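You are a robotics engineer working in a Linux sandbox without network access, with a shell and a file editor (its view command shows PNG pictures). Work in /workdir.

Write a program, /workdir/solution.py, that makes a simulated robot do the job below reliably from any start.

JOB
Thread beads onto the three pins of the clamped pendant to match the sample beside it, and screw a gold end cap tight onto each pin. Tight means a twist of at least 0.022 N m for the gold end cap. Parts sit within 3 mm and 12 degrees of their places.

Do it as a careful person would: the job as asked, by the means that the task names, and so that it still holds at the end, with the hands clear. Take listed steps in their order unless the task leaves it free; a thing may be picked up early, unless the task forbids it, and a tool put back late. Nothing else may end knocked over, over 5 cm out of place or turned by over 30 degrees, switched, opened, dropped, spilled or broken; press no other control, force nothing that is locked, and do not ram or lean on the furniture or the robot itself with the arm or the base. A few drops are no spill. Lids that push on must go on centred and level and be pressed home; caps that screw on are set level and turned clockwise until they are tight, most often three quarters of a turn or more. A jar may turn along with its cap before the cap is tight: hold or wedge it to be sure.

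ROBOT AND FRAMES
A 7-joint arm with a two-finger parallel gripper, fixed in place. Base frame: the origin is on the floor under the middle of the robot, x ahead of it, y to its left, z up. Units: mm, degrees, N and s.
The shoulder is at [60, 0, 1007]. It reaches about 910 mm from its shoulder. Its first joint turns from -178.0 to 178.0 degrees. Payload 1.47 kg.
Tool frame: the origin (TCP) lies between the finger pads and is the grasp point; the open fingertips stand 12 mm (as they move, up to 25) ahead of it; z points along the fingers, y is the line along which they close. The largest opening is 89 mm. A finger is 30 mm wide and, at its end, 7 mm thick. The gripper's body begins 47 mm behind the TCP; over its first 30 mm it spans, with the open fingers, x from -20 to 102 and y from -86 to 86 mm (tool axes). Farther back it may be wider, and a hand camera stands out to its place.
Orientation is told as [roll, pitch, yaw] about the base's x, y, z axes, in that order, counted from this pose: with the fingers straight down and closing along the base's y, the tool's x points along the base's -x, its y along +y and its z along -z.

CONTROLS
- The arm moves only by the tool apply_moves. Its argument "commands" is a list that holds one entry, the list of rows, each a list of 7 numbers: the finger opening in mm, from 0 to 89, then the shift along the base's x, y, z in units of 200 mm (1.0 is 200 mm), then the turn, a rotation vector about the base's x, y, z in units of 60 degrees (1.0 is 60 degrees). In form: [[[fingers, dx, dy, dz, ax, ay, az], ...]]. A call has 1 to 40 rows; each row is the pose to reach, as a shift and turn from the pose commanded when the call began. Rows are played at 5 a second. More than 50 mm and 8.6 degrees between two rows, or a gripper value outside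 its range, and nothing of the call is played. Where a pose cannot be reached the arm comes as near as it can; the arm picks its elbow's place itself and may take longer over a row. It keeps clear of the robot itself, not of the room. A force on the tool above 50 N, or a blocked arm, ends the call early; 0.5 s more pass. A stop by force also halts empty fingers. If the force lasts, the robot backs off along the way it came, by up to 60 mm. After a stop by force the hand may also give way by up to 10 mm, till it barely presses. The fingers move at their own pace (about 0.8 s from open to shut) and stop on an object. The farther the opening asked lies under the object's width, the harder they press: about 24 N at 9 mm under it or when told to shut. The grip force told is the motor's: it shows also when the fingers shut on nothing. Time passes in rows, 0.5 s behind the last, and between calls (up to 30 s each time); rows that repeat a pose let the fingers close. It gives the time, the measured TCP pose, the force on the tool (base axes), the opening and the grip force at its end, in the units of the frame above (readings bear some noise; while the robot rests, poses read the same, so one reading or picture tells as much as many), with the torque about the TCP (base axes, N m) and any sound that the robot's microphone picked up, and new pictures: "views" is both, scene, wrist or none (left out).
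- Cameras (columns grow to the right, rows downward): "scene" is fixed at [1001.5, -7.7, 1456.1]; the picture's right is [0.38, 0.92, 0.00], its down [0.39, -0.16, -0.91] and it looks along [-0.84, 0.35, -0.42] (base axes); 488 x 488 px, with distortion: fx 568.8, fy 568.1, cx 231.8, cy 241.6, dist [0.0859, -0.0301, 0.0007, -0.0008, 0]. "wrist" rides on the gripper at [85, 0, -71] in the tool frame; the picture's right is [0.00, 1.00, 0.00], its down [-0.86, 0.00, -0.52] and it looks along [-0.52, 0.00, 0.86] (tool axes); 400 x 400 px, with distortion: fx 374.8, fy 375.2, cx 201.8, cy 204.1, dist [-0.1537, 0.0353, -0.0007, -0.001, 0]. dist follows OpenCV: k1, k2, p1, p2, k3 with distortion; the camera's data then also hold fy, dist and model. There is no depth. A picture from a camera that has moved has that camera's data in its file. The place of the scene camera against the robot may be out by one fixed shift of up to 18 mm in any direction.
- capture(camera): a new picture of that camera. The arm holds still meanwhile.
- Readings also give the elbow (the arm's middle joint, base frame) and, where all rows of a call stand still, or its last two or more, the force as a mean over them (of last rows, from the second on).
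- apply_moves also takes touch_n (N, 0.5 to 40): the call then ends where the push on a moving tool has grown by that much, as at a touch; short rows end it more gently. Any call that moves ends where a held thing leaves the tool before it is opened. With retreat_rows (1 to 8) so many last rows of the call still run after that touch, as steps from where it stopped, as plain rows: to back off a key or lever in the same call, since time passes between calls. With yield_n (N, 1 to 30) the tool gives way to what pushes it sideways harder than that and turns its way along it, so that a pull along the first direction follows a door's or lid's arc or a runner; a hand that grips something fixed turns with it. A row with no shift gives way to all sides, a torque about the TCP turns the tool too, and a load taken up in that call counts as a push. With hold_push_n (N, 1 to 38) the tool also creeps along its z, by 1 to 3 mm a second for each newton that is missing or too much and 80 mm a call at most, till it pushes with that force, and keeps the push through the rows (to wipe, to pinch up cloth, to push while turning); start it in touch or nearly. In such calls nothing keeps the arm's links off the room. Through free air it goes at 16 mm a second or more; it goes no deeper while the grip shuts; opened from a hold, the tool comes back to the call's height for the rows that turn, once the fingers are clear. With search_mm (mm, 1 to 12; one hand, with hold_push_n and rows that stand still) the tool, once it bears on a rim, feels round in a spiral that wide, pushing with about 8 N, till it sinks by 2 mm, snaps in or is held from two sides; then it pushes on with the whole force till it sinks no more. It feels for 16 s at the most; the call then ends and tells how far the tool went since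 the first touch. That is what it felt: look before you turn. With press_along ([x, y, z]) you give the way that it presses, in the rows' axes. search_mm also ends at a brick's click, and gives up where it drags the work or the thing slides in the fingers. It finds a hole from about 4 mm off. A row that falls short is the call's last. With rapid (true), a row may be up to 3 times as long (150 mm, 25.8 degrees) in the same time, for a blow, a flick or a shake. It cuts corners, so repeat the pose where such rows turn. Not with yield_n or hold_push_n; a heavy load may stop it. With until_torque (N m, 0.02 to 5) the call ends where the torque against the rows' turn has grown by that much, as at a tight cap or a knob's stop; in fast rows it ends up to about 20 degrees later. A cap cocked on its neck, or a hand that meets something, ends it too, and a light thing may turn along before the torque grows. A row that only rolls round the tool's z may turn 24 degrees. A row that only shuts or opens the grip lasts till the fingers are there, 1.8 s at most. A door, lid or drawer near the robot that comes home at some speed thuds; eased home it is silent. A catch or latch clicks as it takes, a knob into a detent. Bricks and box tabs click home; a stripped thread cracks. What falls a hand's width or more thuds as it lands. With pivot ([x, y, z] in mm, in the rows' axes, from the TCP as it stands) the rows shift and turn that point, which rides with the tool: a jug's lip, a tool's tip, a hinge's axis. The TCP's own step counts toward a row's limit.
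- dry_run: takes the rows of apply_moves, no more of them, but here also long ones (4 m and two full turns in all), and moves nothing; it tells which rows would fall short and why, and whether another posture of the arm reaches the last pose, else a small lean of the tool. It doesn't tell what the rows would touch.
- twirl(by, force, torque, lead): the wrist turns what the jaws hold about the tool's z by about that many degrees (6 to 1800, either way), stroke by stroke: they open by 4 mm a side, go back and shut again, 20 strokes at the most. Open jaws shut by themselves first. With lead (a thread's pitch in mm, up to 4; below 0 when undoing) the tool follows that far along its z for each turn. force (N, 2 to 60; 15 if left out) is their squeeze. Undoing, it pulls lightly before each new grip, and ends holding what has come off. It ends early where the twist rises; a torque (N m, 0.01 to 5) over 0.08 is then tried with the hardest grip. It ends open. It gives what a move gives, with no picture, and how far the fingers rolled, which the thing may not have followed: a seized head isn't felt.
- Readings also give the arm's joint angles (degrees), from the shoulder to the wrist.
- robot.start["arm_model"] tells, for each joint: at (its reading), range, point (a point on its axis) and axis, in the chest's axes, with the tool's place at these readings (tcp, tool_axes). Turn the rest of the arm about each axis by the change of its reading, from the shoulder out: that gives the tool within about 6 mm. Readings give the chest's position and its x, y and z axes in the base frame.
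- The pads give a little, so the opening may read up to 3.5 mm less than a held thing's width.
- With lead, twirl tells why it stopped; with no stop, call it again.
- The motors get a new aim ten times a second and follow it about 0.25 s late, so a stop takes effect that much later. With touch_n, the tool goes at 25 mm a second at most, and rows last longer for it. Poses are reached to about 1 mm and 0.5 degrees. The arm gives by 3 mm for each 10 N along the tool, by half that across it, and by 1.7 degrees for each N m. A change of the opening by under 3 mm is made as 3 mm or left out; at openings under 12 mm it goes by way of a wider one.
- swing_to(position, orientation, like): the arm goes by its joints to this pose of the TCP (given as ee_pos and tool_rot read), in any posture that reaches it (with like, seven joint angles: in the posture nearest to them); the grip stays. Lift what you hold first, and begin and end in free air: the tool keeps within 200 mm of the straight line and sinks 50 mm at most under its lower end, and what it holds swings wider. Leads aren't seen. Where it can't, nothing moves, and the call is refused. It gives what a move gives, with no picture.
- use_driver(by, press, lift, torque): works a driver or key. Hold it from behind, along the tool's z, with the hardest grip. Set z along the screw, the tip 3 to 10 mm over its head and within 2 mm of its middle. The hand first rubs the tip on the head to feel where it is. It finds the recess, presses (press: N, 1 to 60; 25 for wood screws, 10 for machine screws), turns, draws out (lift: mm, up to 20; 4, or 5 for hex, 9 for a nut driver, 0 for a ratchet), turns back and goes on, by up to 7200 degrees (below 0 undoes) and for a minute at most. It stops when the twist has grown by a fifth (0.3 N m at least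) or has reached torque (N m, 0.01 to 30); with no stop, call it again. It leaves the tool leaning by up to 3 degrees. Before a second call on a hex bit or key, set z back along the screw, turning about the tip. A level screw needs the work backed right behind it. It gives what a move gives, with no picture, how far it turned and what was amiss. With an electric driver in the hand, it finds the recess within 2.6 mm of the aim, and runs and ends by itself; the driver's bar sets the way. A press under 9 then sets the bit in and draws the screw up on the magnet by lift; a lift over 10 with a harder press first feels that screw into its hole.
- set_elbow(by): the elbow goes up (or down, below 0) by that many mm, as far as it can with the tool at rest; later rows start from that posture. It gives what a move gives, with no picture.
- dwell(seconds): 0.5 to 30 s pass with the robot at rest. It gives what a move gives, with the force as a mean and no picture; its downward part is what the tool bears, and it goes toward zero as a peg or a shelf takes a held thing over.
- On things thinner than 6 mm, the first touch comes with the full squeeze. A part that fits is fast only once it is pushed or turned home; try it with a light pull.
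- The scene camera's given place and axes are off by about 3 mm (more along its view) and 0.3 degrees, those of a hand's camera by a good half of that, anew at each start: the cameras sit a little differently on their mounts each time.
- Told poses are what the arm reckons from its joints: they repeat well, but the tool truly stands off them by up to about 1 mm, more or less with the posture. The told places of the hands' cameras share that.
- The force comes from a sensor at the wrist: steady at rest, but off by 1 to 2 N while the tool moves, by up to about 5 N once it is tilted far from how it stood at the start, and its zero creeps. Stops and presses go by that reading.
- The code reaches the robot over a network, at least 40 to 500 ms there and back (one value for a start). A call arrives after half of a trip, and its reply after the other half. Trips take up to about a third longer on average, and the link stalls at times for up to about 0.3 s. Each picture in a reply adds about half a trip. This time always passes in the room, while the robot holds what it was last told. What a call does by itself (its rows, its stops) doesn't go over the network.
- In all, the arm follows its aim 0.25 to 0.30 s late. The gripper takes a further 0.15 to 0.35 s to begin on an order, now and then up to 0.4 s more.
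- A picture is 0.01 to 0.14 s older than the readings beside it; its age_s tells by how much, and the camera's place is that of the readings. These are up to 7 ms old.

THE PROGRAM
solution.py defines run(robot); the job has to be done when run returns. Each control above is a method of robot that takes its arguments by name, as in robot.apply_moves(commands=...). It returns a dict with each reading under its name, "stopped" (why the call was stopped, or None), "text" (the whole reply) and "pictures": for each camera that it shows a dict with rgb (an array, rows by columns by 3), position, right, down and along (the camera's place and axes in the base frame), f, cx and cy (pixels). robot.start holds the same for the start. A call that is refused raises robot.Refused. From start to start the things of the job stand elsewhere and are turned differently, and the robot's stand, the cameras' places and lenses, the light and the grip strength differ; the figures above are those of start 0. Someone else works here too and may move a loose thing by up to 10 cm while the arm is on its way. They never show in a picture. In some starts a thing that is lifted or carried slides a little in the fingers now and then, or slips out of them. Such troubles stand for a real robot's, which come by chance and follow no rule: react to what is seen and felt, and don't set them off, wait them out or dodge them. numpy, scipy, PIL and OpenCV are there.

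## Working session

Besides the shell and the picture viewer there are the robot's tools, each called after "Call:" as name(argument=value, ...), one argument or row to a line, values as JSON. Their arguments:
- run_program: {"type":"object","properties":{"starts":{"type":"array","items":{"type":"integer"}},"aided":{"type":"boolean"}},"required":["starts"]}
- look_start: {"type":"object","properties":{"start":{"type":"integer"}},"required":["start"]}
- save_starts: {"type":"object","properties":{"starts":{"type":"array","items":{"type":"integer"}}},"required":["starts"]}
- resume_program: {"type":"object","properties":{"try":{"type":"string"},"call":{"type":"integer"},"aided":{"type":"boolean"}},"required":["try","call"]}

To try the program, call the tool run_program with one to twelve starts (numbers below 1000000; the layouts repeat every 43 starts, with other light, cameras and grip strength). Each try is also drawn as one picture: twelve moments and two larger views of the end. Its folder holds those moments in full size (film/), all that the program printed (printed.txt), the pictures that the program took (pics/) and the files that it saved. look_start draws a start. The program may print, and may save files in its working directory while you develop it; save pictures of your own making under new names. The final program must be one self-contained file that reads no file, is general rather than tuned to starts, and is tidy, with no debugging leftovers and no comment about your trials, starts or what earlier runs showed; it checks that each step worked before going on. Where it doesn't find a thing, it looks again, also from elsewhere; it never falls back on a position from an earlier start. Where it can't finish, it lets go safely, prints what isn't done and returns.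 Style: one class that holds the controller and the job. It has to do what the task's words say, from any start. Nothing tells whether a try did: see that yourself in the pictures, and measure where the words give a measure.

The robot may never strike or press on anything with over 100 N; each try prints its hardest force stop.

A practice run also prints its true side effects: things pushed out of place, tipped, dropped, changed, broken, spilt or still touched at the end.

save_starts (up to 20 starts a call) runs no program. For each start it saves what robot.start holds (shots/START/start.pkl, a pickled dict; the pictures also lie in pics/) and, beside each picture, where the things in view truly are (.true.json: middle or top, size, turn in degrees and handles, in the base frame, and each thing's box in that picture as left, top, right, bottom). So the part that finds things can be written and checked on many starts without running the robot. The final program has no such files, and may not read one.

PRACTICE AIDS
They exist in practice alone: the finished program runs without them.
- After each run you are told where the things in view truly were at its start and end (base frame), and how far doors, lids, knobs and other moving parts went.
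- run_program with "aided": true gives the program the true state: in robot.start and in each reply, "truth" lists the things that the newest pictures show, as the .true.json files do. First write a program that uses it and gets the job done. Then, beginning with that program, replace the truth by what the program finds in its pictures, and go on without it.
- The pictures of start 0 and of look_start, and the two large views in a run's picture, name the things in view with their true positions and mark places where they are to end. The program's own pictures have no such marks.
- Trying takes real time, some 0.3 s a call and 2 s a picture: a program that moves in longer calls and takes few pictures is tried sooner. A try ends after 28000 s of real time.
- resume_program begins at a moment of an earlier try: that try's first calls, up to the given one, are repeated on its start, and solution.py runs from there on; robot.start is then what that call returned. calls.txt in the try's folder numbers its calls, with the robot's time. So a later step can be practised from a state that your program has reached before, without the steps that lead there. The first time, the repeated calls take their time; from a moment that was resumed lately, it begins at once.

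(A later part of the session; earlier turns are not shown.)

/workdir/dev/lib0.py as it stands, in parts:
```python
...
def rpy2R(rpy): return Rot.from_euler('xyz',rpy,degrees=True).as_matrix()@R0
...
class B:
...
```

```bash
cd /workdir && ls dev runs && cat dev/lib0.py && cat dev/cam.py && cat dev/e9.py && cat dev/mont.py
```

```text
dev:
cam.py
e1.py
e2.py
e3.py
e4.py
e5.py
e6.py
e7.py
e8.py
e9.py
lib0.py
mont.py
mont0.py
t1.py
t2.py
t3.py
t4.py
tab.py
tab2.py
z.py

runs:
002_start1
005_start0
006_start0
007_start0
008_start0
009_start0
010_start0
011_start0
012_start0
013_start11
013_start12
013_start2
013_start21
013_start23
013_start26
013_start3
013_start39
013_start4
013_start40
013_start6
013_start8
import pickle, json, time
import numpy as np, cv2
from scipy.spatial.transform import Rotation as Rot
R0=np.diag([-1.,1.,-1.])
def rpy2R(rpy): return Rot.from_euler('xyz',rpy,degrees=True).as_matrix()@R0
def ori(h,lean=0):
    # h: azimuth of tool x (camera side); lean>0: camera comes over the fingertips
    return rpy2R([0,lean,h+180])
class B:
    def __init__(s,robot):
        s.r=robot; s.log=[]; s.take(robot.start); s.g=float(robot.start['gripper_width']) if robot.start['gripper_force']<3 else 0.
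        s.g=min(s.g,89.)
    def take(s,d,tag=''):
        s.d=d; s.p=np.array(d['ee_pos'],float); s.R=rpy2R(d['tool_rot'])
        s.log.append((tag,d))
        print(len(s.log)-1,tag,'|',d['text'].replace('\n','; ').split('chest position')[0][:1200] if getattr(s,'verbose',False) else (d['clock'],d['ee_pos'],d['tool_rot'],d['contact_force'],d['wrist_torque'],d['gripper_width'],d['gripper_force'],d['stopped']))
        if getattr(s,'verbose',False): print('    ',d['text'].split('chest axes')[-1].split('\n')[1:], d['stopped'])
        return d
    def go(s,p=None,R=None,g=None,step=40.,astep=8.,hold=0,tag='',**kw):
        dp=np.zeros(3) if p is None else np.array(p,float)-s.p
        rv=np.zeros(3) if R is None else Rot.from_matrix(R@s.R.T).as_rotvec(degrees=True)
        return s.by(dp,rv,g,step,astep,hold,tag,**kw)
    def by(s,dp=(0,0,0),rv=(0,0,0),g=None,step=40.,astep=8.,hold=0,tag='',**kw):
        if g is not None: s.g=g
        dp=np.array(dp,float); rv=np.array(rv,float)
        n=int(max(1,np.ceil(np.linalg.norm(dp)/step),np.ceil(np.linalg.norm(rv)/astep)))
        rows=[[s.g,*(dp*k/n/200),*(rv*k/n/60)] for k in range(1,n+1)]
        rows+= [rows[-1]]*hold
        return s.take(s.r.apply_moves(commands=[[[float(x) for x in r] for r in rows]],**kw),tag)
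    def look(s,T,h,dist,lean=0,tag='look',g=None):
        R=ori(h,lean)
        cam=np.array([85,0,-71.]); al=np.array([-0.515,0,0.857])
        p=np.array(T,float)-R@(cam+al*dist)
        return s.go(p,R,g=g,hold=2,views='wrist',tag=tag)
    def save(s):
        pickle.dump(s.log,open('log.pkl','wb'))
import numpy as np, cv2, json, pickle
class Cam:
    def __init__(s,p):
        s.o=np.array(p['position'],float); s.M=np.array([p['right'],p['down'],p['along']],float)
        s.K=np.array([[p['f'],0,p['cx']],[0,p.get('fy',p['f']),p['cy']],[0,0,1.]]); s.dist=np.array(p.get('dist',np.zeros(5)),float); s.rgb=p.get('rgb')
    def proj(s,P):
        q=(np.asarray(P,float)-s.o)@s.M.T; x=q[...,0]/q[...,2]; y=q[...,1]/q[...,2]; r=x*x+y*y
        k1,k2,p1,p2,k3=s.dist; g=1+r*(k1+r*(k2+r*k3))
        return np.stack([s.K[0,0]*(x*g+2*p1*x*y+p2*(r+2*x*x))+s.K[0,2], s.K[1,1]*(y*g+p1*(r+2*y*y)+2*p2*x*y)+s.K[1,2]],-1)
    def ray(s,uv):
        uv=np.asarray(uv,float); n=cv2.undistortPointsIter(uv.reshape(-1,1,2),s.K,s.dist,None,None,(3,20,1e-9)).reshape(-1,2)
        d=np.c_[n,np.ones(len(n))]@s.M; d/=np.linalg.norm(d,axis=1)[:,None]
        return d.reshape(uv.shape[:-1]+(3,))
    def onz(s,uv,z):
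        d=s.ray(uv); return s.o+d*((z-s.o[2])/d[...,2])[...,None]
def loadpic(f):
    p=json.load(open(f.replace('.png','.json'))); p['rgb']=cv2.imread(f)[:,:,::-1].copy(); return Cam(p)
def tri(obs):
    A=np.zeros((3,3)); b=np.zeros(3)
    for c,uv in obs:
        d=c.ray(uv); Q=np.eye(3)-np.outer(d,d); A+=Q; b+=Q@c.o
    P=np.linalg.solve(A,b)
    return P,[np.round(c.proj(P)-uv,1) for c,uv in obs]
def run(robot):
    b=B(robot)
    s=robot.start['pictures']['scene']
    d=np.array(s['along'])+0.155*np.array(s['down']); q=np.array(s['position'])+d*(940-s['position'][2])/d[2]
    az=np.degrees(np.arctan2(q[1],q[0]-60))
    def pose(a,r,z,lean):
        R=ori(a,lean); c=np.array([60+r*np.cos(np.radians(a)),r*np.sin(np.radians(a)),z])
        return c-R@np.array([85,0,-71.]),R
    p,R=pose(az,450,1350,31)
    b.verbose=True
    b.take(robot.swing_to(position=[float(x) for x in p],orientation=[0.,31.,float((az+360)%360-180)],like=[float(az),-20.,0.,90.,0.,80.,0.]),'swing')
    b.take(robot.capture(camera='wrist'))
    for a in (-48,-16,16,48):
        b.go(*pose(az+a,400,1260,20),hold=1,views='wrist',tag='A')
    for a in (45,27,9,-9,-27,-45):
        b.go(*pose(az+a,580,1260,35),hold=1,views='wrist',tag='B')
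    b.save()
import sys, cv2, numpy as np, glob
# mont.py cols scale files...
cols=int(sys.argv[1]); sc=float(sys.argv[2]); ims=[]
for f in sys.argv[3:]:
    im=cv2.imread(f); im=cv2.resize(im,(int(400*sc),int(400*sc)),interpolation=cv2.INTER_CUBIC if sc>=1 else cv2.INTER_AREA)
    cv2.putText(im,f.split('/')[-1][:14],(5,15),0,0.5,(0,255,255),1); ims.append(im)
while len(ims)%cols: ims.append(ims[0]*0)
cv2.imwrite('/workdir/view/m.png',np.vstack([np.hstack(ims[k:k+cols]) for k in range(0,len(ims),cols)]))
```

```bash
cd /workdir && ls -la --time-style=full-iso runs/013_*/ | head -80; cat shots/0/pics/*.true.json 2>/dev/null | head -c 3000; ls shots/0 shots/0/*
```

```text
runs/013_start11/:
total 696
drwxr-xr-x  4 agent agent   4096 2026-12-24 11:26:01.640442795 +0000 .
drwxr-xr-x 23 agent agent   4096 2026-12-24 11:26:28.800443941 +0000 ..
-rw-r--r--  1 agent agent     33 1970-01-01 00:00:00.000000000 +0000 calls.txt
drwxr-xr-x  2 agent agent   4096 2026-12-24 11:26:01.636442795 +0000 film
-rw-r--r--  1 agent agent 681325 1970-01-01 00:00:00.000000000 +0000 film.png
drwxr-xr-x  2 agent agent   4096 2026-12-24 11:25:54.067296896 +0000 pics
-rw-r--r--  1 agent agent    937 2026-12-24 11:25:54.072442476 +0000 printed.txt
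-rw-r--r--  1 agent agent   2931 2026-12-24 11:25:49.313179816 +0000 solution.py

runs/013_start12/:
total 672
drwxr-xr-x  4 agent agent   4096 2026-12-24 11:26:38.528444351 +0000 .
drwxr-xr-x 23 agent agent   4096 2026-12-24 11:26:28.800443941 +0000 ..
-rw-r--r--  1 agent agent     33 1970-01-01 00:00:00.000000000 +0000 calls.txt
drwxr-xr-x  2 agent agent   4096 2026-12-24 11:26:38.524444351 +0000 film
-rw-r--r--  1 agent agent 655784 1970-01-01 00:00:00.000000000 +0000 film.png
drwxr-xr-x  2 agent agent   4096 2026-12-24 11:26:30.650783763 +0000 pics
-rw-r--r--  1 agent agent    943 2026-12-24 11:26:30.656444019 +0000 printed.txt
-rw-r--r--  1 agent agent   2931 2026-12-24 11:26:24.954351218 +0000 solution.py

runs/013_start2/:
total 692
drwxr-xr-x  4 agent agent   4096 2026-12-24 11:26:00.820442761 +0000 .
drwxr-xr-x 23 agent agent   4096 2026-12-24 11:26:28.800443941 +0000 ..
-rw-r--r--  1 agent agent     33 1970-01-01 00:00:00.000000000 +0000 calls.txt
drwxr-xr-x  2 agent agent   4096 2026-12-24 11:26:00.816442760 +0000 film
-rw-r--r--  1 agent agent 677965 1970-01-01 00:00:00.000000000 +0000 film.png
drwxr-xr-x  2 agent agent   4096 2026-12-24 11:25:53.512320009 +0000 pics
-rw-r--r--  1 agent agent    939 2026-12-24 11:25:53.516442452 +0000 printed.txt
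-rw-r--r--  1 agent agent   2931 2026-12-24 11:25:49.295742073 +0000 solution.py

runs/013_start21/:
total 692
drwxr-xr-x  4 agent agent   4096 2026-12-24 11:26:38.820444363 +0000 .
drwxr-xr-x 23 agent agent   4096 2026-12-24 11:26:28.800443941 +0000 ..
-rw-r--r--  1 agent agent     33 1970-01-01 00:00:00.000000000 +0000 calls.txt
drwxr-xr-x  2 agent agent   4096 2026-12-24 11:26:38.812444363 +0000 film
-rw-r--r--  1 agent agent 679866 1970-01-01 00:00:00.000000000 +0000 film.png
drwxr-xr-x  2 agent agent   4096 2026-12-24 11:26:30.785388569 +0000 pics
-rw-r--r--  1 agent agent    938 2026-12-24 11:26:30.788444025 +0000 printed.txt
-rw-r--r--  1 agent agent   2931 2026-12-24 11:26:25.787727394 +0000 solution.py

runs/013_start23/:
total 752
drwxr-xr-x  4 agent agent   4096 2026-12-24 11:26:38.928444368 +0000 .
drwxr-xr-x 23 agent agent   4096 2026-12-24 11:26:28.800443941 +0000 ..
-rw-r--r--  1 agent agent     33 1970-01-01 00:00:00.000000000 +0000 calls.txt
drwxr-xr-x  2 agent agent   4096 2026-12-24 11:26:38.924444368 +0000 film
-rw-r--r--  1 agent agent 739477 1970-01-01 00:00:00.000000000 +0000 film.png
drwxr-xr-x  2 agent agent   4096 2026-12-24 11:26:30.980651619 +0000 pics
-rw-r--r--  1 agent agent    936 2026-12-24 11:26:30.984444033 +0000 printed.txt
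-rw-r--r--  1 agent agent   2931 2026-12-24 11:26:25.704268575 +0000 solution.py

runs/013_start26/:
total 648
drwxr-xr-x  4 agent agent   4096 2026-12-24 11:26:03.552442876 +0000 .
drwxr-xr-x 23 agent agent   4096 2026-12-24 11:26:28.800443941 +0000 ..
-rw-r--r--  1 agent agent     33 1970-01-01 00:00:00.000000000 +0000 calls.txt
drwxr-xr-x  2 agent agent   4096 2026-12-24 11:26:03.548442876 +0000 film
-rw-r--r--  1 agent agent 634640 1970-01-01 00:00:00.000000000 +0000 film.png
drwxr-xr-x  2 agent agent   4096 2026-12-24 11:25:55.785087555 +0000 pics
-rw-r--r--  1 agent agent    938 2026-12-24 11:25:55.788442548 +0000 printed.txt
-rw-r--r--  1 agent agent   2931 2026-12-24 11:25:51.234338930 +0000 solution.py

runs/013_start3/:
total 748
drwxr-xr-x  4 agent agent   4096 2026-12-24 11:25:28.372441392 +0000 .
drwxr-xr-x 23 agent agent   4096 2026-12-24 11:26:28.800443941 +0000 ..
-rw-r--r--  1 agent agent     33 1970-01-01 00:00:00.000000000 +0000 calls.txt
drwxr-xr-x  2 agent agent   4096 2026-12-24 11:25:28.368441392 +0000 film
-rw-r--r--  1 agent agent 736123 1970-01-01 00:00:00.000000000 +0000 film.png
drwxr-xr-x  2 agent agent   4096 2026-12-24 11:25:19.848912281 +0000 pics
-rw-r--r--  1 agent agent    941 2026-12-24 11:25:19.852441033 +0000 printed.txt
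-rw-r--r--  1 agent agent   2931 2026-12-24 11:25:14.912679401 +0000 solution.py

runs/013_start39/:
total 676
drwxr-xr-x  4 agent agent   4096 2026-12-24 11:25:28.640441403 +0000 .
{"time_s": 0.0, "things": [{"name": "pink barrel bead", "centre": [320.0, 232.0, 952.0], "size": [14.0, 14.0, 15.0], "yaw": -29.0, "tilt": 0, "foot_top_z": [945.0, 960.0], "box": [210, 330, 219, 343]}, {"name": "teal cube bead", "centre": [95.0, 334.0, 946.0], "size": [18.0, 18.0, 13.0], "yaw": 38.0, "tilt": 0, "foot_top_z": [940.0, 953.0], "box": [219, 261, 228, 270]}, {"name": "white round bead", "centre": [408.0, 348.0, 947.0], "size": [15.0, 15.0, 14.0], "yaw": -165.0, "tilt": 0, "foot_top_z": [940.0, 953.0], "box": [304, 349, 316, 362]}, {"name": "silver ribbed bead", "centre": [107.0, 467.0, 949.0], "size": [15.0, 15.0, 9.0], "yaw": -78.0, "tilt": 0, "foot_top_z": [945.0, 954.0], "box": [284, 252, 292, 258]}, {"name": "purple hexagonal bead", "centre": [412.0, 138.0, 949.0], "size": [16.0, 18.0, 12.0], "yaw": 162.0, "tilt": 25, "foot_top_z": [939.0, 959.0], "box": [166, 384, 180, 399]}, {"name": "pink round bead", "centre": [319.0, 397.0, 947.0], "size": [15.0, 15.0, 14.0], "yaw": -4.0, "tilt": 0, "foot_top_z": [940.0, 953.0], "box": [305, 313, 315, 323]}, {"name": "blue barrel bead", "centre": [288.0, 183.0, 952.0], "size": [14.0, 14.0, 15.0], "yaw": -40.0, "tilt": 0, "foot_top_z": [945.0, 960.0], "box": [173, 326, 182, 339]}, {"name": "white cube bead", "centre": [163.0, 501.0, 951.0], "size": [18.0, 18.0, 13.0], "yaw": 158.0, "tilt": 0, "foot_top_z": [945.0, 958.0], "box": [312, 258, 321, 268]}, {"name": "pink barrel bead", "centre": [327.0, 349.0, 947.0], "size": [14.0, 14.0, 15.0], "yaw": -70.0, "tilt": 0, "foot_top_z": [940.0, 955.0], "box": [281, 320, 290, 332]}, {"name": "teal cube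 bead", "centre": [176.0, 256.0, 946.0], "size": [18.0, 18.0, 13.0], "yaw": 142.0, "tilt": 0, "foot_top_z": [940.0, 953.0], "box": [194, 288, 204, 298]}, {"name": "white round bead", "centre": [61.0, 484.0, 947.0], "size": [15.0, 15.0, 14.0], "yaw": 3.0, "tilt": 0, "foot_top_z": [940.0, 953.0], "box": [280, 242, 289, 250]}, {"name": "gold end cap", "centre": [157.0, 419.0, 952.0], "size": [12.0, 12.0, 14.0], "yaw": -45.0, "tilt": 0, "foot_top_z": [945.0, 959.0], "box": [274, 265, 280, 274]}, {"name": "gold end cap", "centre": [480.0, 269.0, 947.0], "size": [12.0, 12.0, 14.0], "yaw": 170.0, "tilt": 0, "foot_top_z": [940.0, 954.0], "box": [280, 394, 289, 408]}, {"name": "gold end cap", "centre": [353.0, 195.0, 952.0], "size": [12.0, 12.0, 14.0], "yaw": -49.0, "tilt": 0, "foot_top_z": [945.0, 959.0], "box": [195, 350, 203, 362]}, {"name": "sample pendant stand", "centre": [426.0, 42.0, 1014.0], "size": [90.0, 60.0, 148.0], "yaw": -51.0, "tilt": 0, "foot_top_z": [940.0, 1088.0], "box": [54, 323, 143, 456]}, {"name": "pink cube bead", "centre": [348.0, 124.0, 951.0], "size": [18.0, 18.0, 13.0], "yaw": -29.0, "tilt": 0, "foot_top_z": [945.0, 958.0], "box": [144, 358, 157, 372]}]}{"time_s": 0.0, "things": [{"name": "pink barrel bead", "centre": [320.0, 232.0, 952.0], "size": [14.0, 14.0, 15.0], "yaw": -29.0, "tilt": 0, "foot_top_z": [945.0, 960.0], "box": [386, 7shots/0/start.pkl

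shots/0:
pics
start.pkl

shots/0/pics:
000_scene.json
000_scene.png
000_scene.true.json
000_wrist.json
000_wrist.png
000_wrist.true.json
```

```bash
cd /workdir && python - <<'E'
s=open('dev/lib0.py').read()
s=s.replace("""        s.d=d; s.p=np.array(d['ee_pos'],float); s.R=rpy2R(d['tool_rot'])
        s.log.append((tag,d))
""","""        s.log.append((tag,d))
        if 'ee_pos' not in d: return d
        s.d=d; s.p=np.array(d['ee_pos'],float); s.R=rpy2R(d['tool_rot'])
        if getattr(s,'quiet',False): return d
""")
open('dev/lib0.py','w').write(s)
s=open('dev/e9.py').read()
s=s.replace("b.verbose=True","b.quiet=True").replace("b=B(robot)","B.quiet=True; b=B(robot)")
open('dev/e9.py','w').write(s)
E
cat dev/lib0.py dev/e9.py > solution.py; ls runs/006_start0/pics | head -100 | tr '\n' ' '; python dev/mont.py 4 0.9 runs/006_start0/pics/0{58,62,66,70,73,77,84,87}_wrist.png runs/005_start0/pics/0{05,07,11,13}_wrist.png
```

```text
000_scene.json 000_scene.png 000_wrist.json 000_wrist.png 005_scene.json 005_scene.png 006_scene.json 006_scene.png 007_scene.json 007_scene.png 009_wrist.json 009_wrist.png 010_wrist.json 010_wrist.png 017_wrist.json 017_wrist.png 023_wrist.json 023_wrist.png 029_wrist.json 029_wrist.png 058_wrist.json 058_wrist.png 062_wrist.json 062_wrist.png 066_wrist.json 066_wrist.png 070_wrist.json 070_wrist.png 073_wrist.json 073_wrist.png 077_wrist.json 077_wrist.png 084_wrist.json 084_wrist.png 087_wrist.json 087_wrist.png 
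```

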